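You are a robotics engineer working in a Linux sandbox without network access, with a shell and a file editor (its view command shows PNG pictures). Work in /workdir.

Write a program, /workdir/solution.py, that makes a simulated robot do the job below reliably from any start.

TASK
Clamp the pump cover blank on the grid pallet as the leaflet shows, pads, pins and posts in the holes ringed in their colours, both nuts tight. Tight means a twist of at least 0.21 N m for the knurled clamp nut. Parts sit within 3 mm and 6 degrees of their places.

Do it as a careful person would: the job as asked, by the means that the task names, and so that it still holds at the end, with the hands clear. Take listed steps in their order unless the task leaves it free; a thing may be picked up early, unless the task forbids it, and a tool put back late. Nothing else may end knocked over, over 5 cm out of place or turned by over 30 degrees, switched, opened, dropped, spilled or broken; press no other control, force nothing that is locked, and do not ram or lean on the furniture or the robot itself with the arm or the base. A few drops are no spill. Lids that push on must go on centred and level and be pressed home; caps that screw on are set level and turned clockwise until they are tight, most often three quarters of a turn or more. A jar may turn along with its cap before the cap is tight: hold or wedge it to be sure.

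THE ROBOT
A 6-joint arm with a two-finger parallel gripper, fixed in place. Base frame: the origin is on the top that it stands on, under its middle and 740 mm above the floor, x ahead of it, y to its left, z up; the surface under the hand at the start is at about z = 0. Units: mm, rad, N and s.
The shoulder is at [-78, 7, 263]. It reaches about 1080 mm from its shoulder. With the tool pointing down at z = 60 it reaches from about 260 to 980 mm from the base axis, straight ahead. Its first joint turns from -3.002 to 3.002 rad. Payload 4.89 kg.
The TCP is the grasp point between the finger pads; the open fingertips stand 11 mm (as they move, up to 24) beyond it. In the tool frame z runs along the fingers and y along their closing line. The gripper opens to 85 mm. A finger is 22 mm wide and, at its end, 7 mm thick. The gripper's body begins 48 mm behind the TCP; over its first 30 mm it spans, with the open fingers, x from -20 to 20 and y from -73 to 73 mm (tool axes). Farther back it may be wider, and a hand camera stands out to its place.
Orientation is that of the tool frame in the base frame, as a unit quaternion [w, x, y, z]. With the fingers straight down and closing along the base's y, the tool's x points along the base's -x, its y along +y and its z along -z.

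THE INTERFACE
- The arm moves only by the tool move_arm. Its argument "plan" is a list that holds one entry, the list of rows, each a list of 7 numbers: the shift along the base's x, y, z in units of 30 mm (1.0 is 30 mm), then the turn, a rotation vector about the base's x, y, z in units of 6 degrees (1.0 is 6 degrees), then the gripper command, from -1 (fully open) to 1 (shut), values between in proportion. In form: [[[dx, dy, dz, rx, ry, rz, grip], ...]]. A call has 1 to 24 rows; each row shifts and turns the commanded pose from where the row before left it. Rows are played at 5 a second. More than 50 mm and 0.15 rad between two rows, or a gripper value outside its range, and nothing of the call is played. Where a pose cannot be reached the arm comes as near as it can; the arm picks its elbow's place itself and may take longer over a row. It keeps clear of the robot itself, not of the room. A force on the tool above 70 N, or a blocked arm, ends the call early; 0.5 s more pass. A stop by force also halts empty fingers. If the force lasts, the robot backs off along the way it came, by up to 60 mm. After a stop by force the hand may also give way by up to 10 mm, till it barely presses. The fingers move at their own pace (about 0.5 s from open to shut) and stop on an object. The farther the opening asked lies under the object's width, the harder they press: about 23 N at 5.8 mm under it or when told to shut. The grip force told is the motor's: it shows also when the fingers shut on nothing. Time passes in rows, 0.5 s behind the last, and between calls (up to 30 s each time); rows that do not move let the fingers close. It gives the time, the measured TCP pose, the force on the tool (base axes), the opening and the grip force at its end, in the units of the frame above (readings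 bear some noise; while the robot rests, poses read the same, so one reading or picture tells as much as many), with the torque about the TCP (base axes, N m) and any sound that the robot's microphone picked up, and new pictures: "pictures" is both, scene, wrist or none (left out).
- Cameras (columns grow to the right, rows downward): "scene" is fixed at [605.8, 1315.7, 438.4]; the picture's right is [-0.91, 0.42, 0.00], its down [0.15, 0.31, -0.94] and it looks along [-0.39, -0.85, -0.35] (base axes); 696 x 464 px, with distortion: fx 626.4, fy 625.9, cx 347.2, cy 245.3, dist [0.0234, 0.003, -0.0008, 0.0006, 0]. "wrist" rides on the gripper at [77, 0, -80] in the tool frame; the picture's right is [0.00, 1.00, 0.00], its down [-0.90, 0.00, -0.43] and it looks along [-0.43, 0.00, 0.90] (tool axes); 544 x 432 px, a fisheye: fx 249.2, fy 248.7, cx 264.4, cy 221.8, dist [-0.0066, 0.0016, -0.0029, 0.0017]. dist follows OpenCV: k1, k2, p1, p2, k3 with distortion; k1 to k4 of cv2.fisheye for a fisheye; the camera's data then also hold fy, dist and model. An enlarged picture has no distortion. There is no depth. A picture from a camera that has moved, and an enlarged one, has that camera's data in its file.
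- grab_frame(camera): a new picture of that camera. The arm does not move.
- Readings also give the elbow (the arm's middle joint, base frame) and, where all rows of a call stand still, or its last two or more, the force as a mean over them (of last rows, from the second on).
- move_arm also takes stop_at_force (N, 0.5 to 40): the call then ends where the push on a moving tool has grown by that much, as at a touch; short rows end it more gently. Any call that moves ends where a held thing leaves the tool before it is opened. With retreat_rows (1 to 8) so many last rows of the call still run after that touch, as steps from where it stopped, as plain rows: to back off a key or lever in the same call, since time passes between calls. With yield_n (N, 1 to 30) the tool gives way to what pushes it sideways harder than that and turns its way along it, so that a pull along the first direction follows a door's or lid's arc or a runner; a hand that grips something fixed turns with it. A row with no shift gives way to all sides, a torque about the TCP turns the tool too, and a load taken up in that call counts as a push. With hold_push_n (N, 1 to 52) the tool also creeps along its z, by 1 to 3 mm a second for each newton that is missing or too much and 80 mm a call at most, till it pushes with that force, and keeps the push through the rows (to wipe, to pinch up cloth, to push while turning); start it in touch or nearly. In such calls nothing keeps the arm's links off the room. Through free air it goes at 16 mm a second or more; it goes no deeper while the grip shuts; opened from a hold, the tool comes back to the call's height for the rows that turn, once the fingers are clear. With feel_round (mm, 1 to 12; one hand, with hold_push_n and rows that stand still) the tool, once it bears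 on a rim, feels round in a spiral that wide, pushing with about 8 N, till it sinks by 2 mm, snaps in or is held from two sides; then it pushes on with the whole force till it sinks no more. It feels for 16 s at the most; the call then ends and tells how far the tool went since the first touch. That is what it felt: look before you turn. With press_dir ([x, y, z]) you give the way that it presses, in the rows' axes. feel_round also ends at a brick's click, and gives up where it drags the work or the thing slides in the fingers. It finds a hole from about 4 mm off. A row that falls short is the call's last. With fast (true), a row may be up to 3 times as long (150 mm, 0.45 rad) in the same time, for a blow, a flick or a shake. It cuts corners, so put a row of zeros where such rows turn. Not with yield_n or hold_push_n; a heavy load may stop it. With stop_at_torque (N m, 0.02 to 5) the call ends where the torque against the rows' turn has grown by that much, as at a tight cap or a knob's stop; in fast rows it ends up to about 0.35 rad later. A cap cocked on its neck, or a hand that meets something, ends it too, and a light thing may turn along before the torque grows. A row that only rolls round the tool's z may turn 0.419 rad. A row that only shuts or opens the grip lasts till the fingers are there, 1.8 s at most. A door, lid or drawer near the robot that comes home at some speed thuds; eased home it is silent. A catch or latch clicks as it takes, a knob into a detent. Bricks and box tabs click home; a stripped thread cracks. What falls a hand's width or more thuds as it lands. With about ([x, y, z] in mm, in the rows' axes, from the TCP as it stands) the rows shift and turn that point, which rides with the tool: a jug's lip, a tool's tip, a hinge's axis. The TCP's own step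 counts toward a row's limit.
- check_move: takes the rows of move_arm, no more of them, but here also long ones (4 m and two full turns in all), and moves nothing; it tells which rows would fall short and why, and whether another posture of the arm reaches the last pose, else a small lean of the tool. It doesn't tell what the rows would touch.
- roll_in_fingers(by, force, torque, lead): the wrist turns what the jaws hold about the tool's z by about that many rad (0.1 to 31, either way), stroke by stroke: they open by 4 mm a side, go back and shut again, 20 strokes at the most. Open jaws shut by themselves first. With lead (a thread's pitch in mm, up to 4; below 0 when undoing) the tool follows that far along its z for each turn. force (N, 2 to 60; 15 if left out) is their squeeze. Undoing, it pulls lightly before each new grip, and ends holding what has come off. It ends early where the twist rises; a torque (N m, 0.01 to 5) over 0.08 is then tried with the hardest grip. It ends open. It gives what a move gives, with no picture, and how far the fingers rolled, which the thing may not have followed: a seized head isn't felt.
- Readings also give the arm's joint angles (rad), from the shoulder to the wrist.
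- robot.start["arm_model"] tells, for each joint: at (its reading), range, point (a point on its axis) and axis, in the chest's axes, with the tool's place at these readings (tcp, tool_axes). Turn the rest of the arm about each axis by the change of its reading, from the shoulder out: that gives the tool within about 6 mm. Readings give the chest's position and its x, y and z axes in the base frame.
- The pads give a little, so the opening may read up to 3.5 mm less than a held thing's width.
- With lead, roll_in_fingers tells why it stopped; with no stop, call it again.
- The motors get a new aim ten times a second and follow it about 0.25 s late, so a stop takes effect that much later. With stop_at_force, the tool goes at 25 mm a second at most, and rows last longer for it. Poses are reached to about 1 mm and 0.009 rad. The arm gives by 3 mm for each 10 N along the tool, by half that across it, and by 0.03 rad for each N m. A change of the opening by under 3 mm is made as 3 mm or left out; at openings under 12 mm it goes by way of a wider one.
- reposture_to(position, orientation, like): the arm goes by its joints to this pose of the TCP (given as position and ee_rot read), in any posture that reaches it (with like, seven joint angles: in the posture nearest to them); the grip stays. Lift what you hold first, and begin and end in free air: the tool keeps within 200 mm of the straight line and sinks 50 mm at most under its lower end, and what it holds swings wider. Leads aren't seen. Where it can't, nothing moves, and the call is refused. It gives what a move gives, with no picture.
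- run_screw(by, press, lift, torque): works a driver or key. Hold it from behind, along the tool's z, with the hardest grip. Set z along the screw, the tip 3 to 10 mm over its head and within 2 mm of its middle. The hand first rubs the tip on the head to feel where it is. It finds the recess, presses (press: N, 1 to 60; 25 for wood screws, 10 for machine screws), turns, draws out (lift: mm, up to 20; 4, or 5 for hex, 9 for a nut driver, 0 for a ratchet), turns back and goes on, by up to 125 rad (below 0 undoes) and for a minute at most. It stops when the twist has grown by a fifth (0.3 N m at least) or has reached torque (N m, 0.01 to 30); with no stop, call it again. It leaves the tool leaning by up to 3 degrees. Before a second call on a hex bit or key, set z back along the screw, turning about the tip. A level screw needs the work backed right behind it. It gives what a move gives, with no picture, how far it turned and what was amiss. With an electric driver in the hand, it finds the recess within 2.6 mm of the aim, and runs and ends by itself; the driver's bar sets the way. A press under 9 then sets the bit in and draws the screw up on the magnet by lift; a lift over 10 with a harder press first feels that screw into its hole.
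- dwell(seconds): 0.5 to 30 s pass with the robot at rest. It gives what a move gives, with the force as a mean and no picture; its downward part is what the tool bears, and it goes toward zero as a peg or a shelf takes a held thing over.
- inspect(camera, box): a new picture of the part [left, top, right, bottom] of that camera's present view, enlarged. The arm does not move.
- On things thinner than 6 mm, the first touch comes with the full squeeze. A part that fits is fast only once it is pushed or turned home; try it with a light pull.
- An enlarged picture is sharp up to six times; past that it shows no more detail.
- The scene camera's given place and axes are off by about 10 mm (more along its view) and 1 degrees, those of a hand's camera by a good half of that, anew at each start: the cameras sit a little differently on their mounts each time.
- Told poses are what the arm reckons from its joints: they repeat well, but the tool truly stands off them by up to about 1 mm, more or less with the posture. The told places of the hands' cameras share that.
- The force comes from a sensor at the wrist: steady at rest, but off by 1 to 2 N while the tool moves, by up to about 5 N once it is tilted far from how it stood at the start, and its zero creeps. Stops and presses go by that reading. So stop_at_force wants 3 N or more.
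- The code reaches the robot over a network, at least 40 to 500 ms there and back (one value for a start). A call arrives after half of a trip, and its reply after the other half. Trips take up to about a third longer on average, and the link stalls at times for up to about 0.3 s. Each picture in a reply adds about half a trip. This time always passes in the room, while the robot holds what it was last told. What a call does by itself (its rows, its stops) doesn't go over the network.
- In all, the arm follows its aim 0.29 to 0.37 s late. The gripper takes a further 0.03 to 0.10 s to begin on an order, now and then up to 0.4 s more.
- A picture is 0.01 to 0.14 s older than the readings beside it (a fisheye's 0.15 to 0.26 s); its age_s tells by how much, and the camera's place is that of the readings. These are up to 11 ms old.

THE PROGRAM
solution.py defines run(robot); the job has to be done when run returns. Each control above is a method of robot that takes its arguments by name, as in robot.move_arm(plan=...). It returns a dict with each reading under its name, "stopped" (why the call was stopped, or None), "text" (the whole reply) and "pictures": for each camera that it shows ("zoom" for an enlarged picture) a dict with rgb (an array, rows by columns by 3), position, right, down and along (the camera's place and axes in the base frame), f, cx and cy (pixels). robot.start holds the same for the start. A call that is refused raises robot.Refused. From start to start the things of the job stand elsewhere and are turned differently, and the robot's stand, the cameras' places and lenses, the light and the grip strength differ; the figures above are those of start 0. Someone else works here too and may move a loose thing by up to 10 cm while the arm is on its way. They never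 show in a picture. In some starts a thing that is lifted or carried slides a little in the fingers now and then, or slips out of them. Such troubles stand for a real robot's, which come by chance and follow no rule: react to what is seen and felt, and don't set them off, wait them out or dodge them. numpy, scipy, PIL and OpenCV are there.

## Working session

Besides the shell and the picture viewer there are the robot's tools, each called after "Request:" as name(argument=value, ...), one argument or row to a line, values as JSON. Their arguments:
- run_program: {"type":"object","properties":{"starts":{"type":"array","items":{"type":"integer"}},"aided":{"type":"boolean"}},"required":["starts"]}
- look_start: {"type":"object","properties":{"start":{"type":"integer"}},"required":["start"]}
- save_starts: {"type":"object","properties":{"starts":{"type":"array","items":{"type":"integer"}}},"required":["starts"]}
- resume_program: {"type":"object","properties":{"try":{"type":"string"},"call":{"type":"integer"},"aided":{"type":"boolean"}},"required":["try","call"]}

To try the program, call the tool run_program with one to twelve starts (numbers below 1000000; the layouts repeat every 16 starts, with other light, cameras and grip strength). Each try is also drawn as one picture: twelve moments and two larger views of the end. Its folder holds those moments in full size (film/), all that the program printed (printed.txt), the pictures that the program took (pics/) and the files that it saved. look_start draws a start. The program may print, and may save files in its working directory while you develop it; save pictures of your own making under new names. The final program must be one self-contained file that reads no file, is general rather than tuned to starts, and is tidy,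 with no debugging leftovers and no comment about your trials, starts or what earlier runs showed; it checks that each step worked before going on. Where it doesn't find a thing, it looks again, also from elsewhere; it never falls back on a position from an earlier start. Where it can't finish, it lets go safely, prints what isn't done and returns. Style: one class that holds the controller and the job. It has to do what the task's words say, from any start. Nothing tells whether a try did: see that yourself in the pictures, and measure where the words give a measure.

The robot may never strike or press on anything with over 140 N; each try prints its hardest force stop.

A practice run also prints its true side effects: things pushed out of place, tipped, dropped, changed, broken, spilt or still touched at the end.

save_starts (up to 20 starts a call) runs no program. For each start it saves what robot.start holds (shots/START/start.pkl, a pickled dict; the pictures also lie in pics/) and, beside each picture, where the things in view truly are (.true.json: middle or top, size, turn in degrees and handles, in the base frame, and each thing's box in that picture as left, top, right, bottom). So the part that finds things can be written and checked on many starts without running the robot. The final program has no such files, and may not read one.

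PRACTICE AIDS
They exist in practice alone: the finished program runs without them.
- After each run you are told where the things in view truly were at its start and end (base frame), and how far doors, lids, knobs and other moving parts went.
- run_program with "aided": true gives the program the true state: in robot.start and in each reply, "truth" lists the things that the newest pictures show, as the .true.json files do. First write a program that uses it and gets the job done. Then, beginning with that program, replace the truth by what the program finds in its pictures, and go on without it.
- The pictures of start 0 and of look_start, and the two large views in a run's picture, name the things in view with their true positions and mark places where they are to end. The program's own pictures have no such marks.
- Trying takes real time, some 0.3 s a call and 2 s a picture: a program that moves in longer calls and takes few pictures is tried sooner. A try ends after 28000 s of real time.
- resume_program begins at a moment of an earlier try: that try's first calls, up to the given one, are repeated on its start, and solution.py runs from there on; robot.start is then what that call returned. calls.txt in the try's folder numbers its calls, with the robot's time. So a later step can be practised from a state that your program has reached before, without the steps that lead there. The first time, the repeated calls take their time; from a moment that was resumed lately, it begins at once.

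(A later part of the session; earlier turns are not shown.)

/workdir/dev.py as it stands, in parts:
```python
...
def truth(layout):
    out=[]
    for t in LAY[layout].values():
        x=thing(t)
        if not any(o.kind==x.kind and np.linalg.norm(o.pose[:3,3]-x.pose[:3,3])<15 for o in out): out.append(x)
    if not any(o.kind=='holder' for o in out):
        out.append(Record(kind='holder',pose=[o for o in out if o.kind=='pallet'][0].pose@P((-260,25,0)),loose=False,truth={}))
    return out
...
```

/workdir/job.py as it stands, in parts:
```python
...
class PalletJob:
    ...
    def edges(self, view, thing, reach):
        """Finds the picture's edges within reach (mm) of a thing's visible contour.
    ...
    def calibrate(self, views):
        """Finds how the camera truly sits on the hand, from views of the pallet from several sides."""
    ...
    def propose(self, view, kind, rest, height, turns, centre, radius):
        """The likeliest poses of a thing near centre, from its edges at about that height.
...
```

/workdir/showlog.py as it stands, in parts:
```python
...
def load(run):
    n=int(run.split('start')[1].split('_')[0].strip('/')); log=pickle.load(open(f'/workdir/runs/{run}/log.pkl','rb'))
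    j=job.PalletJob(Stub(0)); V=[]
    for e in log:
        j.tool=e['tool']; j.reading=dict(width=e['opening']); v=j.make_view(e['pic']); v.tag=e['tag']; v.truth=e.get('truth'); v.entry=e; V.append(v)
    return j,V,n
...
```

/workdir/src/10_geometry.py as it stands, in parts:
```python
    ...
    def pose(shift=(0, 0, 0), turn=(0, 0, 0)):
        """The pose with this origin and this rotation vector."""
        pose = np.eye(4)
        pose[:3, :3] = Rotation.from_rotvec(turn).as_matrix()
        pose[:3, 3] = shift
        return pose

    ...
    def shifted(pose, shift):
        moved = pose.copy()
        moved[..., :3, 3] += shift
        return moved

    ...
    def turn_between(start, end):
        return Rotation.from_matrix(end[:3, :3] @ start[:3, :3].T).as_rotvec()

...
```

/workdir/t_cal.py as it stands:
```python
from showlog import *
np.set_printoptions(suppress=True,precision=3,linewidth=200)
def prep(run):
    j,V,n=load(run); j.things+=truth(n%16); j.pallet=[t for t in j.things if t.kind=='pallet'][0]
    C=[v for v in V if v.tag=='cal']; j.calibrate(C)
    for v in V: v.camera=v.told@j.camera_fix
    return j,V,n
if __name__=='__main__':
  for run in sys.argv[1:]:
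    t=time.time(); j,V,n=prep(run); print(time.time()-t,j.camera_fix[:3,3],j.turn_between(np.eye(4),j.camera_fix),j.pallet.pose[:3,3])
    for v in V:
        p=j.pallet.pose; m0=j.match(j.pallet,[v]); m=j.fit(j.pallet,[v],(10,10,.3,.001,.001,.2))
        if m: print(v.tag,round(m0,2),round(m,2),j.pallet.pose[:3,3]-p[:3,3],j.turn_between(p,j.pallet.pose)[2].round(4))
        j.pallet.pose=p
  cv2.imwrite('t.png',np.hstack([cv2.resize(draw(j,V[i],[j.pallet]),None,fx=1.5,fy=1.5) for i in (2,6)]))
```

Request:
run_program(
  starts=[96,97,98,99,100,101,102,103,104,105,107,108],
  aided=true,
)

```text
start 96: the program ran to its end; ended at 105 s after 110 calls; force stops 0; side effects: none; picture: runs/013_start96/film.png
truly, at the start (base frame, mm): rest pad middle [331.0, 452.0, 16.0], turned 111.0 degrees; rest pad middle [87.0, 407.0, 16.0], turned 93.0 degrees; rest pad middle [-9.0, 408.0, 16.0], turned -173.0 degrees; locating pin middle [356.0, 253.0, 24.0], turned -84.0 degrees; locating pin middle [265.0, 330.0, 24.0], turned 139.0 degrees; heel post middle [85.0, 491.0, 26.0], turned 0.0 degrees; heel post middle [287.0, 395.0, 26.0], turned 129.0 degrees; pump cover blank middle [278.0, 673.0, 17.0], turned 93.0 degrees; clamp arm middle [206.0, 821.0, 8.0], turned 170.0 degrees; thick washer middle [105.0, 641.0, 5.0], turned 89.0 degrees; clamp arm middle [-69.0, 734.0, 8.0], turned 157.0 degrees; thick washer middle [148.0, 741.0, 5.0], turned 32.0 degrees; knurled clamp nut middle [48.0, 732.0, 7.0], turned -123.0 degrees; knurled clamp nut middle [50.0, 572.0, 7.0], turned 159.0 degrees; grid pallet middle [178.0, 450.0, 42.0], turned 90.0 degrees; pallet leaflet middle [-155.0, 469.0, 133.0], turned 94.0 degrees
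truly, at the end (base frame, mm): rest pad middle [331.0, 452.0, 16.0], turned 111.0 degrees; rest pad middle [87.0, 407.0, 16.0], turned 93.0 degrees; rest pad middle [-9.0, 408.0, 16.0], turned -173.0 degrees; locating pin middle [356.0, 253.0, 24.0], turned -84.0 degrees; locating pin middle [265.0, 330.0, 24.0], turned 139.0 degrees; heel post middle [85.0, 491.0, 26.0], turned 0.0 degrees; heel post middle [287.0, 395.0, 26.0], turned 129.0 degrees; pump cover blank middle [278.0, 673.0, 17.0], turned 93.0 degrees; clamp arm middle [206.0, 821.0, 8.0], turned 170.0 degrees; thick washer middle [105.0, 641.0, 5.0], turned 89.0 degrees; clamp arm middle [-69.0, 734.0, 8.0], turned 157.0 degrees; thick washer middle [148.0, 741.0, 5.0], turned 32.0 degrees; knurled clamp nut middle [48.0, 732.0, 7.0], turned -123.0 degrees; knurled clamp nut middle [50.0, 572.0, 7.0], turned 159.0 degrees; pallet leaflet middle [-155.0, 469.0, 133.0], turned 94.0 degrees; pin holder middle [150.0, 190.0, 9.0], turned 90.0 degrees
[175. 450.   8.] 199 0.0;[335. 170.   8.] 129 1.0;[ 55. 730.   8.] 68 0.0;[415. 650.   8.] 41 0.0;[-25. 210.   8.] 23 12.0;no free way leads there [-65. -30.   8.]
[-65. -30.   8.] 15 12.0;no free way leads there [215.  50.   8.]
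[215.  50.   8.] 12 12.0;[-25. 210.   8.] 8 12.0;no free way leads there [455. 250.   8.]
[455. 250.   8.] 6 12.0;calls 110 t 97.5

start 97: the program ran to its end; ended at 102 s after 56 calls; force stops 0; side effects: none; picture: runs/013_start97/film.png
truly, at the start (base frame, mm): rest pad middle [517.0, -271.0, 16.0], turned -83.0 degrees; rest pad middle [569.0, -23.0, 16.0], turned -171.0 degrees; rest pad middle [719.0, -331.0, 16.0], turned 64.0 degrees; locating pin middle [652.0, -276.0, 24.0], turned 10.0 degrees; locating pin middle [610.0, -282.0, 24.0], turned 120.0 degrees; heel post middle [612.0, -72.0, 26.0], turned -6.0 degrees; heel post middle [479.0, -20.0, 26.0], turned 4.0 degrees; pump cover blank middle [197.0, -204.0, 17.0], turned -177.0 degrees; clamp arm middle [139.0, -421.0, 8.0], turned 179.0 degrees; thick washer middle [252.0, -338.0, 5.0], turned -65.0 degrees; clamp arm middle [74.0, -269.0, 8.0], turned 2.0 degrees; thick washer middle [274.0, -280.0, 5.0], turned -162.0 degrees; knurled clamp nut middle [441.0, -323.0, 7.0], turned -91.0 degrees; knurled clamp nut middle [347.0, -25.0, 7.0], turned 178.0 degrees; grid pallet middle [450.0, -172.0, 42.0], turned 180.0 degrees; pin holder middle [710.0, -200.0, 9.0], turned 180.0 degrees
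truly, at the end (base frame, mm): rest pad middle [517.0, -271.0, 16.0], turned -83.0 degrees; rest pad middle [569.0, -23.0, 16.0], turned -171.0 degrees; rest pad middle [719.0, -331.0, 16.0], turned 64.0 degrees; locating pin middle [652.0, -276.0, 24.0], turned 10.0 degrees; locating pin middle [610.0, -282.0, 24.0], turned 120.0 degrees; heel post middle [612.0, -72.0, 26.0], turned -6.0 degrees; heel post middle [479.0, -20.0, 26.0], turned 4.0 degrees; pump cover blank middle [197.0, -204.0, 17.0], turned -177.0 degrees; clamp arm middle [139.0, -421.0, 8.0], turned 179.0 degrees; thick washer middle [252.0, -338.0, 5.0], turned -65.0 degrees; clamp arm middle [74.0, -269.0, 8.0], turned 2.0 degrees; thick washer middle [274.0, -280.0, 5.0], turned -162.0 degrees; knurled clamp nut middle [441.0, -323.0, 7.0], turned -91.0 degrees; knurled clamp nut middle [347.0, -25.0, 7.0], turned 178.0 degrees; pallet leaflet middle [481.0, -496.0, 133.0], turned 177.0 degrees
[ 450. -175.    8.] 242 0.0;[730. -55.   8.] 169 0.0;[ 170. -295.    8.] 110 0.0;[250.  25.   8.] 86 11.0;[ 730. -375.    8.] 59 0.0;[  50. -175.    8.] 42 34.0;[ 370. -375.    8.] 36 0.0;[ 130. -455.    8.] 17 0.0;no free way leads there [-70. -15.   8.]
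[-70. -15.   8.] 9 0.0;calls 56 t 101.5

start 98: the program ran to its end; ended at 102 s after 59 calls; force stops 0; side effects: none; picture: runs/013_start98/film.png
truly, at the start (base frame, mm): rest pad middle [460.0, -61.0, 16.0], turned -27.0 degrees; rest pad middle [725.0, -31.0, 16.0], turned 10.0 degrees; rest pad middle [654.0, -299.0, 16.0], turned -55.0 degrees; locating pin middle [514.0, -268.0, 24.0], turned 97.0 degrees; locating pin middle [598.0, -258.0, 24.0], turned -98.0 degrees; heel post middle [757.0, -273.0, 9.0], turned -13.0 degrees; heel post middle [806.0, -72.0, 26.0], turned 84.0 degrees; pump cover blank middle [270.0, -90.0, 17.0], turned -145.0 degrees; clamp arm middle [304.0, -316.0, 8.0], turned -159.0 degrees; thick washer middle [147.0, -437.0, 5.0], turned -24.0 degrees; clamp arm middle [166.0, -122.0, 8.0], turned -85.0 degrees; thick washer middle [294.0, -231.0, 5.0], turned -166.0 degrees; knurled clamp nut middle [552.0, -316.0, 7.0], turned -69.0 degrees; knurled clamp nut middle [195.0, -271.0, 7.0], turned 156.0 degrees; grid pallet middle [500.0, -172.0, 42.0], turned 180.0 degrees; pin holder middle [793.0, -210.0, 9.0], turned 162.0 degrees
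truly, at the end (base frame, mm): rest pad middle [460.0, -61.0, 16.0], turned -27.0 degrees; rest pad middle [725.0, -31.0, 16.0], turned 10.0 degrees; rest pad middle [654.0, -299.0, 16.0], turned -55.0 degrees; locating pin middle [514.0, -268.0, 24.0], turned 97.0 degrees; locating pin middle [598.0, -258.0, 24.0], turned -98.0 degrees; heel post middle [757.0, -273.0, 9.0], turned -13.0 degrees; heel post middle [806.0, -72.0, 26.0], turned 84.0 degrees; pump cover blank middle [270.0, -90.0, 17.0], turned -145.0 degrees; clamp arm middle [304.0, -316.0, 8.0], turned -159.0 degrees; thick washer middle [147.0, -437.0, 5.0], turned -24.0 degrees; clamp arm middle [166.0, -122.0, 8.0], turned -85.0 degrees; thick washer middle [294.0, -231.0, 5.0], turned -166.0 degrees; knurled clamp nut middle [552.0, -316.0, 7.0], turned -69.0 degrees; knurled clamp nut middle [195.0, -271.0, 7.0], turned 156.0 degrees; pin holder middle [793.0, -210.0, 9.0], turned 162.0 degrees; pallet leaflet middle [543.0, -476.0, 133.0], turned 178.0 degrees
[ 500. -175.    8.] 208 0.0;[780. -55.   8.] 147 0.0;[ 220. -295.    8.] 85 0.0;[300.  25.   8.] 58 12.0;[ 780. -335.    8.] 46 0.0;[  60. -255.    8.] 22 11.0;[ 140. -495.    8.] 12 0.0;[ 100. -135.    8.] 6 46.0;[ 780. -375.    8.] 3 0.0;calls 59 t 101.5

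start 99: the program ran to its end; ended at 103 s after 59 calls; force stops 0; side effects: none; picture: runs/013_start99/film.png
truly, at the start (base frame, mm): rest pad middle [720.0, -79.0, 16.0], turned 41.0 degrees; rest pad middle [608.0, -340.0, 16.0], turned 40.0 degrees; rest pad middle [766.0, -128.0, 16.0], turned 3.0 degrees; locating pin middle [562.0, -320.0, 24.0], turned 89.0 degrees; locating pin middle [828.0, -148.0, 24.0], turned -34.0 degrees; heel post middle [907.0, -245.0, 26.0], turned -44.0 degrees; heel post middle [658.0, -354.0, 26.0], turned -173.0 degrees; pump cover blank middle [235.0, -236.0, 17.0], turned -155.0 degrees; clamp arm middle [168.0, -485.0, 8.0], turned -129.0 degrees; thick washer middle [522.0, -359.0, 5.0], turned -141.0 degrees; clamp arm middle [108.0, -244.0, 8.0], turned -54.0 degrees; thick washer middle [431.0, -126.0, 5.0], turned 103.0 degrees; knurled clamp nut middle [329.0, -255.0, 7.0], turned -98.0 degrees; knurled clamp nut middle [377.0, -91.0, 7.0], turned -16.0 degrees; grid pallet middle [500.0, -222.0, 42.0], turned 180.0 degrees; pin holder middle [760.0, -250.0, 9.0], turned 180.0 degrees
truly, at the end (base frame, mm): rest pad middle [720.0, -79.0, 16.0], turned 41.0 degrees; rest pad middle [608.0, -340.0, 16.0], turned 40.0 degrees; rest pad middle [766.0, -128.0, 16.0], turned 3.0 degrees; locating pin middle [562.0, -320.0, 24.0], turned 89.0 degrees; locating pin middle [828.0, -148.0, 24.0], turned -34.0 degrees; heel post middle [907.0, -245.0, 26.0], turned -44.0 degrees; heel post middle [658.0, -354.0, 26.0], turned -173.0 degrees; pump cover blank middle [235.0, -236.0, 17.0], turned -155.0 degrees; clamp arm middle [168.0, -485.0, 8.0], turned -129.0 degrees; clamp arm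 middle [108.0, -244.0, 8.0], turned -54.0 degrees; thick washer middle [431.0, -126.0, 5.0], turned 103.0 degrees; knurled clamp nut middle [329.0, -255.0, 7.0], turned -98.0 degrees; knurled clamp nut middle [377.0, -91.0, 7.0], turned -16.0 degrees; grid pallet middle [500.0, -222.0, 42.0], turned 180.0 degrees; pallet leaflet middle [502.0, -529.0, 133.0], turned -173.0 degrees
[ 500. -225.    8.] 210 0.0;[ 780. -105.    8.] 150 0.0;[ 220. -345.    8.] 88 0.0;[300. -25.   8.] 61 11.0;[ 820. -425.    8.] 49 0.0;[  60. -225.    8.] 29 11.0;[ 140. -505.    8.] 10 0.0;[ 340. -385.    8.] 5 0.0;[ 100. -145.    8.] 3 46.0;calls 59 t 103.1

start 100: the program ran to its end; ended at 116 s after 76 calls; force stops 0; side effects: none; picture: runs/013_start100/film.png
truly, at the start (base frame, mm): rest pad middle [647.0, 240.0, 16.0], turned 159.0 degrees; rest pad middle [625.0, 156.0, 16.0], turned -54.0 degrees; rest pad middle [755.0, 504.0, 16.0], turned -127.0 degrees; locating pin middle [610.0, 528.0, 24.0], turned 174.0 degrees; locating pin middle [788.0, 292.0, 24.0], turned 168.0 degrees; heel post middle [673.0, 196.0, 26.0], turned 157.0 degrees; heel post middle [681.0, 265.0, 26.0], turned -160.0 degrees; pump cover blank middle [197.0, 128.0, 17.0], turned -115.0 degrees; clamp arm middle [326.0, -23.0, 8.0], turned 77.0 degrees; thick washer middle [370.0, 299.0, 5.0], turned -165.0 degrees; clamp arm middle [174.0, -140.0, 8.0], turned -127.0 degrees; thick washer middle [589.0, 123.0, 5.0], turned -178.0 degrees; knurled clamp nut middle [289.0, -169.0, 7.0], turned -89.0 degrees; knurled clamp nut middle [396.0, -74.0, 7.0], turned 148.0 degrees; pallet leaflet middle [661.0, -41.0, 133.0], turned -141.0 degrees; grid pallet middle [440.0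, 197.0, 42.0], turned -135.0 degrees
truly, at the end (base frame, mm): rest pad middle [647.0, 240.0, 16.0], turned 159.0 degrees; rest pad middle [625.0, 156.0, 16.0], turned -54.0 degrees; rest pad middle [755.0, 504.0, 16.0], turned -127.0 degrees; locating pin middle [610.0, 528.0, 24.0], turned 174.0 degrees; locating pin middle [788.0, 292.0, 24.0], turned 168.0 degrees; heel post middle [673.0, 196.0, 26.0], turned 157.0 degrees; heel post middle [681.0, 265.0, 26.0], turned -160.0 degrees; pump cover blank middle [197.0, 128.0, 17.0], turned -115.0 degrees; clamp arm middle [326.0, -23.0, 8.0], turned 77.0 degrees; thick washer middle [370.0, 299.0, 5.0], turned -165.0 degrees; clamp arm middle [174.0, -140.0, 8.0], turned -127.0 degrees; thick washer middle [589.0, 123.0, 5.0], turned -178.0 degrees; knurled clamp nut middle [289.0, -169.0, 7.0], turned -89.0 degrees; knurled clamp nut middle [396.0, -74.0, 7.0], turned 148.0 degrees
[442. 194.   8.] 230 0.0;solution.py:34: RuntimeWarning: invalid value encountered in arccos
  un=un[~seen]; print(t.round(),len(un),np.degrees(np.arccos(-j.tool[2,2])).round(),end=';')
[555. 477.   8.] 164 nan;[272. -89.   8.] 99 12.0;[159. 250.   8.] 75 11.0;[838. 250.   8.] 46 0.0;[ 386. -259.    8.] 29 0.0;[470. -61.   8.] 25 0.0;[-39. 109.   8.] 15 23.0;no free way leads there [  46.14152288 -145.53257531    8.        ]
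[  46. -146.    8.] 8 23.0;calls 76 t 115.7

start 101: the program ran to its end; ended at 103 s after 51 calls; force stops 0; side effects: none; picture: runs/013_start101/film.png
truly, at the start (base frame, mm): rest pad middle [294.0, -391.0, 16.0], turned 110.0 degrees; rest pad middle [353.0, -392.0, 16.0], turned -107.0 degrees; rest pad middle [298.0, -251.0, 16.0], turned -55.0 degrees; locating pin middle [316.0, -175.0, 24.0], turned -83.0 degrees; locating pin middle [58.0, -480.0, 24.0], turned -102.0 degrees; heel post middle [36.0, -524.0, 26.0], turned -121.0 degrees; heel post middle [301.0, -136.0, 26.0], turned -159.0 degrees; pump cover blank middle [176.0, -710.0, 17.0], turned -111.0 degrees; clamp arm middle [87.0, -808.0, 8.0], turned 4.0 degrees; thick washer middle [164.0, -893.0, 5.0], turned -166.0 degrees; clamp arm middle [327.0, -778.0, 8.0], turned 73.0 degrees; thick washer middle [292.0, -515.0, 5.0], turned -102.0 degrees; knurled clamp nut middle [343.0, -590.0, 7.0], turned 27.0 degrees; knurled clamp nut middle [383.0, -839.0, 7.0], turned 0.0 degrees; pallet leaflet middle [500.0, -456.0, 133.0], turned -87.0 degrees; pin holder middle [200.0, -240.0, 9.0], turned -90.0 degrees
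truly, at the end (base frame, mm): rest pad middle [294.0, -391.0, 16.0], turned 110.0 degrees; rest pad middle [353.0, -392.0, 16.0], turned -107.0 degrees; rest pad middle [298.0, -251.0, 16.0], turned -55.0 degrees; locating pin middle [316.0, -175.0, 24.0], turned -83.0 degrees; locating pin middle [58.0, -480.0, 24.0], turned -102.0 degrees; heel post middle [36.0, -524.0, 26.0], turned -121.0 degrees; heel post middle [301.0, -136.0, 26.0], turned -159.0 degrees; pump cover blank middle [176.0, -710.0, 17.0], turned -111.0 degrees; clamp arm middle [87.0, -808.0, 8.0], turned 4.0 degrees; thick washer middle [164.0, -893.0, 5.0], turned -166.0 degrees; clamp arm middle [327.0, -778.0, 8.0], turned 73.0 degrees; thick washer middle [292.0, -515.0, 5.0], turned -102.0 degrees; knurled clamp nut middle [343.0, -590.0, 7.0], turned 27.0 degrees; knurled clamp nut middle [383.0, -839.0, 7.0], turned 0.0 degrees; pallet leaflet middle [500.0, -456.0, 133.0], turned -87.0 degrees; pin holder middle [200.0, -240.0, 9.0], turned -90.0 degrees
[ 175. -500.    8.] 206 0.0;[  15. -260.    8.] 171 11.0;solution.py:34: RuntimeWarning: invalid value encountered in arccos
  un=un[~seen]; print(t.round(),len(un),np.degrees(np.arccos(-j.tool[2,2])).round(),end=';')
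[  15. -740.    8.] 122 nan;[ 375. -740.    8.] 92 0.0;[ 335. -140.    8.] 28 0.0;no free way leads there [  15. -140.    8.]
[  15. -140.    8.] 20 0.0;[ 375. -260.    8.] 15 0.0;no free way leads there [  15. -140.    8.]
[  15. -140.    8.] 7 0.0;[ 375. -260.    8.] 5 0.0;calls 51 t 101.6

start 102: the program ran to its end; ended at 106 s after 63 calls; force stops 0; side effects: none; picture: runs/013_start102/film.png
truly, at the start (base frame, mm): rest pad middle [604.0, -211.0, 16.0], turned -73.0 degrees; rest pad middle [723.0, -363.0, 16.0], turned -41.0 degrees; rest pad middle [740.0, 32.0, 16.0], turned -14.0 degrees; locating pin middle [764.0, -278.0, 24.0], turned 108.0 degrees; locating pin middle [863.0, -75.0, 24.0], turned -77.0 degrees; heel post middle [717.0, -265.0, 26.0], turned 156.0 degrees; heel post middle [561.0, -275.0, 26.0], turned 112.0 degrees; pump cover blank middle [234.0, -136.0, 17.0], turned 153.0 degrees; clamp arm middle [382.0, -257.0, 8.0], turned -39.0 degrees; thick washer middle [418.0, -30.0, 5.0], turned -120.0 degrees; clamp arm middle [93.0, -290.0, 8.0], turned 11.0 degrees; thick washer middle [315.0, -255.0, 5.0], turned -22.0 degrees; knurled clamp nut middle [524.0, -222.0, 7.0], turned -119.0 degrees; knurled clamp nut middle [459.0, -257.0, 7.0], turned -97.0 degrees; pallet leaflet middle [443.0, -418.0, 133.0], turned 177.0 degrees
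truly, at the end (base frame, mm): rest pad middle [604.0, -211.0, 16.0], turned -73.0 degrees; rest pad middle [723.0, -363.0, 16.0], turned -41.0 degrees; rest pad middle [740.0, 32.0, 16.0], turned -14.0 degrees; locating pin middle [764.0, -278.0, 24.0], turned 108.0 degrees; locating pin middle [863.0, -75.0, 24.0], turned -77.0 degrees; heel post middle [717.0, -265.0, 26.0], turned 156.0 degrees; heel post middle [561.0, -275.0, 26.0], turned 112.0 degrees; pump cover blank middle [234.0, -136.0, 17.0], turned 153.0 degrees; clamp arm middle [382.0, -257.0, 8.0], turned -39.0 degrees; thick washer middle [418.0, -30.0, 5.0], turned -120.0 degrees; clamp arm middle [93.0, -290.0, 8.0], turned 11.0 degrees; thick washer middle [315.0, -255.0, 5.0], turned -22.0 degrees; knurled clamp nut middle [524.0, -222.0, 7.0], turned -119.0 degrees; knurled clamp nut middle [459.0, -257.0, 7.0], turned -97.0 degrees; pallet leaflet middle [443.0, -418.0, 133.0], turned 177.0 degrees; grid pallet middle [500.0, -122.0, 42.0], turned 180.0 degrees
[ 500. -125.    8.] 211 0.0;[780.  -5.   8.] 149 0.0;[ 180. -245.    8.] 92 0.0;[300.  75.   8.] 59 0.0;[ 780. -365.    8.] 32 0.0;[  60. -245.    8.] 17 11.0;[100. 155.   8.] 12 11.0;[ 100. -125.    8.] 7 46.0;[ 220. -285.    8.] 4 0.0;calls 63 t 105.7

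start 103: the program crashed; ended at 50 s after 28 calls; force stops 0; side effects: none; picture: runs/013_start103/film.png
truly, at the start (base frame, mm): rest pad middle [737.0, -157.0, 16.0], turned -45.0 degrees; rest pad middle [600.0, -361.0, 16.0], turned -59.0 degrees; rest pad middle [693.0, -135.0, 16.0], turned -168.0 degrees; locating pin middle [486.0, -323.0, 24.0], turned 91.0 degrees; locating pin middle [587.0, -310.0, 24.0], turned 115.0 degrees; heel post middle [795.0, -163.0, 26.0], turned 149.0 degrees; heel post middle [645.0, -179.0, 26.0], turned 21.0 degrees; pump cover blank middle [210.0, -141.0, 17.0], turned 164.0 degrees; clamp arm middle [76.0, -262.0, 8.0], turned -65.0 degrees; thick washer middle [464.0, -365.0, 5.0], turned 173.0 degrees; clamp arm middle [146.0, -458.0, 8.0], turned 102.0 degrees; thick washer middle [307.0, -338.0, 5.0], turned 99.0 degrees; knurled clamp nut middle [256.0, -247.0, 7.0], turned 178.0 degrees; knurled clamp nut middle [195.0, -350.0, 7.0], turned -168.0 degrees; pin holder middle [710.0, -250.0, 9.0], turned 180.0 degrees; grid pallet middle [450.0, -222.0, 42.0], turned 180.0 degrees
truly, at the end (base frame, mm): rest pad middle [737.0, -157.0, 16.0], turned -45.0 degrees; rest pad middle [600.0, -361.0, 16.0], turned -59.0 degrees; rest pad middle [693.0, -135.0, 16.0], turned -168.0 degrees; locating pin middle [486.0, -323.0, 24.0], turned 91.0 degrees; locating pin middle [587.0, -310.0, 24.0], turned 115.0 degrees; heel post middle [795.0, -163.0, 26.0], turned 149.0 degrees; heel post middle [645.0, -179.0, 26.0], turned 21.0 degrees; pump cover blank middle [210.0, -141.0, 17.0], turned 164.0 degrees; clamp arm middle [76.0, -262.0, 8.0], turned -65.0 degrees; thick washer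 middle [464.0, -365.0, 5.0], turned 173.0 degrees; clamp arm middle [146.0, -458.0, 8.0], turned 102.0 degrees; thick washer middle [307.0, -338.0, 5.0], turned 99.0 degrees; knurled clamp nut middle [256.0, -247.0, 7.0], turned 178.0 degrees; knurled clamp nut middle [195.0, -350.0, 7.0], turned -168.0 degrees; grid pallet middle [450.0, -222.0, 42.0], turned 180.0 degrees; pin holder middle [710.0, -250.0, 9.0], turned 180.0 degrees
calls 28 t 49.6
Traceback (most recent call last):
  File "solution.py", line 23, in run
    lf=[t for t in j.things if t.kind=='leaflet'][0]; ok&=j.distance(lf,S)>10
       ~~~~~~~~~~~~~~~~~~~~~~~~~~~~~~~~~~~~~~~~~~^^^
IndexError: list index out of range

start 104: the program ran to its end; ended at 99 s after 53 calls; force stops 0; side effects: none; picture: runs/013_start104/film.png
truly, at the start (base frame, mm): rest pad middle [404.0, 337.0, 16.0], turned 3.0 degrees; rest pad middle [565.0, 332.0, 10.0], turned 45.0 degrees; rest pad middle [440.0, -11.0, 16.0], turned -107.0 degrees; locating pin middle [668.0, 175.0, 24.0], turned -119.0 degrees; locating pin middle [330.0, 259.0, 24.0], turned -118.0 degrees; heel post middle [615.0, 151.0, 26.0], turned 35.0 degrees; heel post middle [549.0, 8.0, 26.0], turned -109.0 degrees; pump cover blank middle [247.0, -44.0, 17.0], turned -150.0 degrees; clamp arm middle [415.0, -80.0, 8.0], turned -49.0 degrees; thick washer middle [380.0, -129.0, 5.0], turned -94.0 degrees; clamp arm middle [196.0, -173.0, 8.0], turned -14.0 degrees; thick washer middle [334.0, -245.0, 5.0], turned -45.0 degrees; knurled clamp nut middle [279.0, 178.0, 7.0], turned 49.0 degrees; knurled clamp nut middle [327.0, -185.0, 7.0], turned -157.0 degrees; grid pallet middle [440.0, 126.0, 42.0], turned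 -135.0 degrees; pin holder middle [650.0, 307.0, 9.0], turned -133.0 degrees
truly, at the end (base frame, mm): rest pad middle [404.0, 337.0, 16.0], turned 3.0 degrees; rest pad middle [565.0, 332.0, 10.0], turned 45.0 degrees; rest pad middle [440.0, -11.0, 16.0], turned -107.0 degrees; locating pin middle [668.0, 175.0, 24.0], turned -119.0 degrees; locating pin middle [330.0, 259.0, 24.0], turned -118.0 degrees; heel post middle [615.0, 151.0, 26.0], turned 35.0 degrees; heel post middle [549.0, 8.0, 26.0], turned -109.0 degrees; pump cover blank middle [247.0, -44.0, 17.0], turned -150.0 degrees; clamp arm middle [415.0, -80.0, 8.0], turned -49.0 degrees; thick washer middle [380.0, -129.0, 5.0], turned -94.0 degrees; clamp arm middle [196.0, -173.0, 8.0], turned -14.0 degrees; thick washer middle [334.0, -245.0, 5.0], turned -45.0 degrees; knurled clamp nut middle [279.0, 178.0, 7.0], turned 49.0 degrees; knurled clamp nut middle [327.0, -185.0, 7.0], turned -157.0 degrees
[442. 124.   8.] 244 0.0;[ 272. -159.    8.] 177 0.0;[612. 407.   8.] 101 0.0;[216. 180.   8.] 81 11.0;[838. 180.   8.] 53 0.0;no free way leads there [  74.42579413 -130.67976157    8.        ]
[  74. -131.    8.] 39 0.0;[ 386. -329.    8.] 21 0.0;[584. 661.   8.] 12 0.0;no free way leads there [-66.99556211  10.74159467   8.        ]
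[-67.  11.   8.] 6 0.0;calls 53 t 98.3

start 105: the program ran to its end; ended at 103 s after 59 calls; force stops 0; side effects: none; picture: runs/013_start105/film.png
truly, at the start (base frame, mm): rest pad middle [786.0, 248.0, 16.0], turned -4.0 degrees; rest pad middle [579.0, 64.0, 16.0], turned 155.0 degrees; rest pad middle [481.0, 28.0, 16.0], turned 20.0 degrees; locating pin middle [528.0, 74.0, 24.0], turned 63.0 degrees; locating pin middle [651.0, 89.0, 24.0], turned 114.0 degrees; heel post middle [403.0, 293.0, 26.0], turned 84.0 degrees; heel post middle [707.0, 316.0, 26.0], turned 168.0 degrees; pump cover blank middle [251.0, -115.0, 17.0], turned -136.0 degrees; clamp arm middle [374.0, -267.0, 8.0], turned -169.0 degrees; thick washer middle [366.0, -125.0, 5.0], turned -167.0 degrees; clamp arm middle [171.0, -240.0, 8.0], turned -45.0 degrees; thick washer middle [559.0, -2.0, 5.0], turned 119.0 degrees; knurled clamp nut middle [239.0, -239.0, 7.0], turned -31.0 degrees; knurled clamp nut middle [389.0, -82.0, 7.0], turned 140.0 degrees; pallet leaflet middle [624.0, -133.0, 133.0], turned -135.0 degrees; grid pallet middle [404.0, 91.0, 42.0], turned -135.0 degrees
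truly, at the end (base frame, mm): rest pad middle [786.0, 248.0, 16.0], turned -4.0 degrees; rest pad middle [579.0, 64.0, 16.0], turned 155.0 degrees; rest pad middle [481.0, 28.0, 16.0], turned 20.0 degrees; locating pin middle [528.0, 74.0, 24.0], turned 63.0 degrees; locating pin middle [651.0, 89.0, 24.0], turned 114.0 degrees; heel post middle [403.0, 293.0, 26.0], turned 84.0 degrees; heel post middle [707.0, 316.0, 26.0], turned 168.0 degrees; pump cover blank middle [251.0, -115.0, 17.0], turned -136.0 degrees; clamp arm middle [374.0, -267.0, 8.0], turned -169.0 degrees; thick washer middle [366.0, -125.0, 5.0], turned -167.0 degrees; clamp arm middle [171.0, -240.0, 8.0], turned -45.0 degrees; thick washer middle [559.0, -2.0, 5.0], turned 119.0 degrees; knurled clamp nut middle [239.0, -239.0, 7.0], turned -31.0 degrees; knurled clamp nut middle [389.0, -82.0, 7.0], turned 140.0 degrees; pallet leaflet middle [624.0, -133.0, 133.0], turned -135.0 degrees; pin holder middle [608.0, 255.0, 9.0], turned -135.0 degrees
[406.  88.   8.] 270 0.0;[689. 258.   8.] 187 0.0;[ 236. -195.    8.] 121 0.0;[378. 399.   8.] 89 0.0;no free way leads there [  10.14152288 -138.39549032    8.        ]
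[  10. -138.    8.] 71 0.0;[519. -82.   8.] 65 0.0;[152. 229.   8.] 57 12.0;[ 378. -336.    8.] 40 0.0;[774.  60.   8.] 28 0.0;calls 59 t 102.7

start 107: the program ran to its end; ended at 99 s after 58 calls; force stops 0; side effects: none; picture: runs/013_start107/film.png
truly, at the start (base frame, mm): rest pad middle [886.0, -241.0, 16.0], turned -86.0 degrees; rest pad middle [578.0, 13.0, 16.0], turned 143.0 degrees; rest pad middle [729.0, -397.0, 16.0], turned -179.0 degrees; locating pin middle [781.0, -333.0, 24.0], turned 139.0 degrees; locating pin middle [636.0, -265.0, 24.0], turned -86.0 degrees; heel post middle [691.0, -37.0, 26.0], turned -142.0 degrees; heel post middle [286.0, -226.0, 26.0], turned 175.0 degrees; pump cover blank middle [232.0, -124.0, 17.0], turned -139.0 degrees; clamp arm middle [212.0, -280.0, 8.0], turned 88.0 degrees; thick washer middle [589.0, -292.0, 5.0], turned -131.0 degrees; clamp arm middle [81.0, -263.0, 8.0], turned -87.0 degrees; thick washer middle [449.0, -281.0, 5.0], turned 26.0 degrees; knurled clamp nut middle [198.0, -422.0, 7.0], turned 15.0 degrees; knurled clamp nut middle [133.0, -269.0, 7.0], turned -79.0 degrees; pallet leaflet middle [473.0, -479.0, 133.0], turned 178.0 degrees; grid pallet middle [500.0, -172.0, 42.0], turned 180.0 degrees
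truly, at the end (base frame, mm): rest pad middle [886.0, -241.0, 16.0], turned -86.0 degrees; rest pad middle [578.0, 13.0, 16.0], turned 143.0 degrees; rest pad middle [729.0, -397.0, 16.0], turned -179.0 degrees; locating pin middle [781.0, -333.0, 24.0], turned 139.0 degrees; locating pin middle [636.0, -265.0, 24.0], turned -86.0 degrees; heel post middle [691.0, -37.0, 26.0], turned -142.0 degrees; heel post middle [286.0, -226.0, 26.0], turned 175.0 degrees; pump cover blank middle [232.0, -124.0, 17.0], turned -139.0 degrees; clamp arm middle [212.0, -280.0, 8.0], turned 88.0 degrees; thick washer middle [589.0, -292.0, 5.0], turned -131.0 degrees; clamp arm middle [81.0, -263.0, 8.0], turned -87.0 degrees; thick washer middle [449.0, -281.0, 5.0], turned 26.0 degrees; knurled clamp nut middle [198.0, -422.0, 7.0], turned 15.0 degrees; knurled clamp nut middle [133.0, -269.0, 7.0], turned -79.0 degrees
solution.py:34: RuntimeWarning: invalid value encountered in arccos
  un=un[~seen]; print(t.round(),len(un),np.degrees(np.arccos(-j.tool[2,2])).round(),end=';')
[ 500. -175.    8.] 210 nan;[780. -55.   8.] 149 0.0;[ 180. -255.    8.] 89 0.0;[300.  25.   8.] 65 11.0;[ 700. -415.    8.] 43 0.0;[ 100. -455.    8.] 22 0.0;[  60. -175.    8.] 9 34.0;[ 580. -255.    8.] 6 nan;[700. 105.   8.] 4 0.0;calls 58 t 99.1

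start 108: the program ran to its end; ended at 94 s after 52 calls; force stops 0; side effects: none; picture: runs/013_start108/film.png
truly, at the start (base frame, mm): rest pad middle [486.0, -101.0, 16.0], turned -134.0 degrees; rest pad middle [532.0, -309.0, 16.0], turned 58.0 degrees; rest pad middle [710.0, -367.0, 16.0], turned 18.0 degrees; locating pin middle [568.0, -380.0, 24.0], turned -115.0 degrees; locating pin middle [613.0, -118.0, 24.0], turned 163.0 degrees; heel post middle [549.0, -228.0, 13.0], turned -42.0 degrees; heel post middle [665.0, -384.0, 26.0], turned 13.0 degrees; pump cover blank middle [195.0, -220.0, 17.0], turned -169.0 degrees; clamp arm middle [101.0, -401.0, 8.0], turned 178.0 degrees; thick washer middle [321.0, -354.0, 5.0], turned 134.0 degrees; clamp arm middle [75.0, -239.0, 8.0], turned 167.0 degrees; thick washer middle [470.0, -354.0, 5.0], turned -118.0 degrees; knurled clamp nut middle [228.0, -380.0, 7.0], turned 169.0 degrees; knurled clamp nut middle [390.0, -324.0, 7.0], turned 147.0 degrees; pallet leaflet middle [375.0, -520.0, 133.0], turned 180.0 degrees; grid pallet middle [400.0, -222.0, 42.0], turned 180.0 degrees
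truly, at the end (base frame, mm): rest pad middle [486.0, -101.0, 16.0], turned -134.0 degrees; rest pad middle [532.0, -309.0, 16.0], turned 58.0 degrees; rest pad middle [710.0, -367.0, 16.0], turned 18.0 degrees; locating pin middle [568.0, -380.0, 24.0], turned -115.0 degrees; locating pin middle [613.0, -118.0, 24.0], turned 163.0 degrees; heel post middle [549.0, -228.0, 13.0], turned -42.0 degrees; heel post middle [665.0, -384.0, 26.0], turned 13.0 degrees; pump cover blank middle [195.0, -220.0, 17.0], turned -169.0 degrees; clamp arm middle [101.0, -401.0, 8.0], turned 178.0 degrees; thick washer middle [321.0, -354.0, 5.0], turned 134.0 degrees; clamp arm middle [75.0, -239.0, 8.0], turned 167.0 degrees; thick washer middle [470.0, -354.0, 5.0], turned -118.0 degrees; knurled clamp nut middle [228.0, -380.0, 7.0], turned 169.0 degrees; knurled clamp nut middle [390.0, -324.0, 7.0], turned 147.0 degrees; pin holder middle [660.0, -250.0, 9.0], turned 180.0 degrees; pallet leaflet middle [375.0, -520.0, 133.0], turned 180.0 degrees
[ 400. -225.    8.] 246 0.0;solution.py:34: RuntimeWarning: invalid value encountered in arccos
  un=un[~seen]; print(t.round(),len(un),np.degrees(np.arccos(-j.tool[2,2])).round(),end=';')
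[ 680. -105.    8.] 169 nan;[  80. -265.    8.] 109 11.0;[ 720. -465.    8.] 79 0.0;[240. -25.   8.] 67 12.0;[  -0. -505.    8.] 41 11.0;no free way leads there [ -40. -105.    8.]
[ -40. -105.    8.] 26 11.0;no free way leads there [   0. -145.    8.]
[   0. -145.    8.] 21 11.0;[ 680. -465.    8.] 17 0.0;calls 52 t 93.3
```

```bash
cd /workdir
python3 - <<'E'
import pickle,glob,numpy as np
L=pickle.load(open('layouts.pkl','rb'))
for f in glob.glob('runs/01[23]_*/log.pkl'):
    n=int(f.split('start')[1].split('/')[0])
    for e in pickle.load(open(f,'rb')):
        for t in e['truth'] or []:
            if not any(k[0]==t['name'] and np.linalg.norm(np.subtract(v['centre'],t['centre']))<15 for k,v in L[n%16].items()):
                L[n%16][(t['name'],*t['centre'][:2])]=t; print(n,t['name'],t['centre'],end='; ')
pickle.dump(L,open('layouts.pkl','wb'))
E
cat > t_cal2.py <<'E'
from t_cal import *
import glob
from scipy.optimize import least_squares
for f in sorted(glob.glob('runs/01[23]_*'))[:8]:
    run=f[5:]; j,V,n=prep(run); C=[v for v in V if v.tag=='cal']
    def rep(tag):
        e=[]
        for v in V:
            if v.tag not in('cal','survey'): continue
            p=j.pallet.pose; m=j.fit(j.pallet,[v],(10,10,.01,.0001,.0001,.2))
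            if m>.7 and j.edges(v,j.pallet,1).share>.8: e.append(np.linalg.norm(j.pallet.pose[:2,3]-p[:2,3]))
            j.pallet.pose=p
        print(run,tag,j.camera_fix[:3,3],j.turn_between(np.eye(4),j.camera_fix)*1000,np.round(e,2))
    rep('once')
    j.calibrate(C)
    for v in V: v.camera=v.told@j.camera_fix
    rep('twice')
E
python3 t_cal2.py
```

```text
102 pin holder [760.0, -150.0, 9.0]; 100 pin holder [643.0, 361.0, 9.0]; 101 pin holder [200.0, -240.0, 9.0]; 98 pin holder [793.0, -210.0, 9.0]; 13 pin holder [660.0, -250.0, 9.0]; 103 pallet leaflet [443.0, -554.0, 133.0]; 107 pin holder [760.0, -200.0, 9.0]; 96 pin holder [150.0, 190.0, 9.0]; 012_start10 once [-1.466 -4.11  -8.995] [-1.411  8.551 -4.416] [0.22 0.54 0.29 0.26 0.18 0.63 0.44]
012_start10 twice [ -2.57   -2.86  -10.331] [ 1.441 13.665 -7.573] [0.1  0.19 0.16 0.03 0.13 0.1  0.75]
012_start13 once [-1.813  2.882  3.528] [-3.295  9.52  -8.408] [0.07 0.06 0.16 0.12 0.12 0.21 0.47]
012_start13 twice [-2.48   2.328  3.537] [ -5.187  13.888 -12.439] [0.04 0.12 0.14 0.13 0.07 0.2  0.49]
013_start100 once [0.385 0.231 2.328] [2.15  4.087 4.247] [0.24 0.19 0.19 0.12 0.17 0.01 1.1 ]
013_start100 twice [0.082 0.318 2.333] [2.434 4.954 4.968] [0.24 0.19 0.18 0.12 0.15 0.01 1.01]
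013_start101 once [ 0.304  2.645 -4.568] [10.554 -5.694 15.641] [0.18 0.4  0.06 0.12 0.19 0.1  0.51]
013_start101 twice [ 0.276  3.249 -4.575] [12.576 -7.425 19.803] [0.18 0.31 0.14 0.13 0.13 0.14 0.68]
013_start102 once [4.31  0.544 5.641] [  0.78   -2.224 -11.859] [0.15 0.1  0.24 0.26 0.22 0.44 0.42]
013_start102 twice [4.673 1.012 6.391] [  2.623 -10.54    7.246] [0.08 0.11 0.06 0.09 0.05 0.1  0.49]Traceback (most recent call last):
  File "/workdir/t_cal2.py", line 5, in <module>
    run=f[5:]; j,V,n=prep(run); C=[v for v in V if v.tag=='cal']
                     ~~~~^^^^^
  File "/workdir/t_cal.py", line 5, in prep
    C=[v for v in V if v.tag=='cal']; j.calibrate(C)
                                      ~~~~~~~~~~~^^^
  File "/workdir/job.py", line 568, in calibrate
    raise RuntimeError("the pallet shows in too few pictures")
RuntimeError: the pallet shows in too few pictures
```

```bash
cd /workdir; cat > t3.py <<'E'
from t_cal import *
for run in ('013_start103','012_start10','013_start102'):
    j,V,n=load(run); j.things+=truth(n%16); j.pallet=[t for t in j.things if t.kind=='pallet'][0]; p=j.pallet.pose
    for v in V[2:8]:
        g=j.propose(v,'pallet',j.shifted(p,-p[:3,3]),18,np.arange(-4,5)*.014,p[:3,3],25)
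        out=[]
        for re in ((3,2,1.5,1,.7),(5,4,3,3,2,2,1.5,1.5,1,1,.7),(3,)*5+(2,)*5+(1,)*5):
            j.pallet.pose=g[0][1] if g else p
            m=j.fit(j.pallet,[v],(10,10,10,.03,.03,.2),reaches=re); out+=[round(m,2),(j.pallet.pose[:3,3]-p[:3,3]).round(1)]
        print(run,[round(float(x[0]),2) for x in g],*out)
E
python3 t3.py
```

```text
013_start103 [0.54] 0.37 [-3.1  6.4 -1.3] 0.45 [-3.4  6.9 -3.5] 0.45 [-3.5  6.9 -3.5]
013_start103 [0.56] 0.29 [-3.  -2.4  0.3] 0.9 [ -3.5  -4.4 -13. ] 0.37 [-2.8 -1.5 -2.6]
013_start103 [0.55] 0.38 [ 2.9 -2.4 -0.2] 0.43 [ 3.2 -1.6 -3.2] 0.44 [ 3.2 -1.6 -3.2]
013_start103 [0.55] 0.42 [ 3.   2.5 -2.4] 0.8 [  3.6   5.2 -11.4] 0.6 [ 2.8  4.2 -8.2]
013_start103 [0.51] 0.37 [-3.4  6.4 -0.9] 0.43 [-4.5  6.2 -1.6] 0.43 [-4.6  6.3 -1.5]
013_start103 [0.58] 0.34 [ 3.5 -2.6 -1. ] 0.45 [ 5.1 -4.8 -5.1] 0.37 [ 4.2 -4.1 -3.9]
012_start10 [0.68, 0.32] 0.86 [-6.2 -3.3 -7.2] 0.89 [-6.2 -3.3 -8. ] 0.89 [-6.2 -3.3 -8. ]
012_start10 [0.7] 0.78 [ 3.5 -6.5 -6. ] 0.91 [ 4.1 -6.5 -8.1] 0.91 [ 4.1 -6.5 -8.1]
012_start10 [0.7, 0.35] 0.83 [ 6.7  3.  -6.4] 0.91 [ 7.2  3.2 -7.9] 0.91 [ 7.2  3.2 -7.9]
012_start10 [0.68] 0.82 [-3.1  6.4 -6.5] 0.89 [-2.8  6.7 -7.9] 0.89 [-2.8  6.7 -7.9]
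012_start10 [0.73, 0.31] 0.83 [-7.9 -4.6 -3.7] 0.84 [-8.1 -4.7 -4. ] 0.84 [-8.1 -4.7 -4. ]
012_start10 [0.71, 0.37] 0.7 [ 7.8  1.3 -4.6] 0.86 [ 9.   0.6 -7.1] 0.86 [ 9.   0.6 -7.1]
013_start102 [0.74] 0.89 [1.2 3.6 4.7] 0.89 [1.3 3.6 5. ] 0.89 [1.3 3.6 5. ]
013_start102 [0.76] 0.9 [-3.4  0.9  4.8] 0.9 [-3.5  0.9  5.1] 0.9 [-3.5  0.9  5.1]
013_start102 [0.75] 0.87 [-0.9 -3.8  4.5] 0.89 [-1.1 -4.   5.3] 0.89 [-1.1 -4.   5.3]
013_start102 [0.73] 0.77 [ 3.7 -0.8  3.3] 0.9 [ 4.  -1.4  5.1] 0.9 [ 4.  -1.4  5.1]
013_start102 [0.72] 0.77 [3.  4.2 2.4] 0.82 [2.9 4.5 3.7] 0.82 [2.9 4.5 3.7]
013_start102 [0.73] 0.66 [-1.3 -2.8  2.7] 0.83 [-2.3 -2.2  5.6] 0.83 [-2.3 -2.2  5.7]
```

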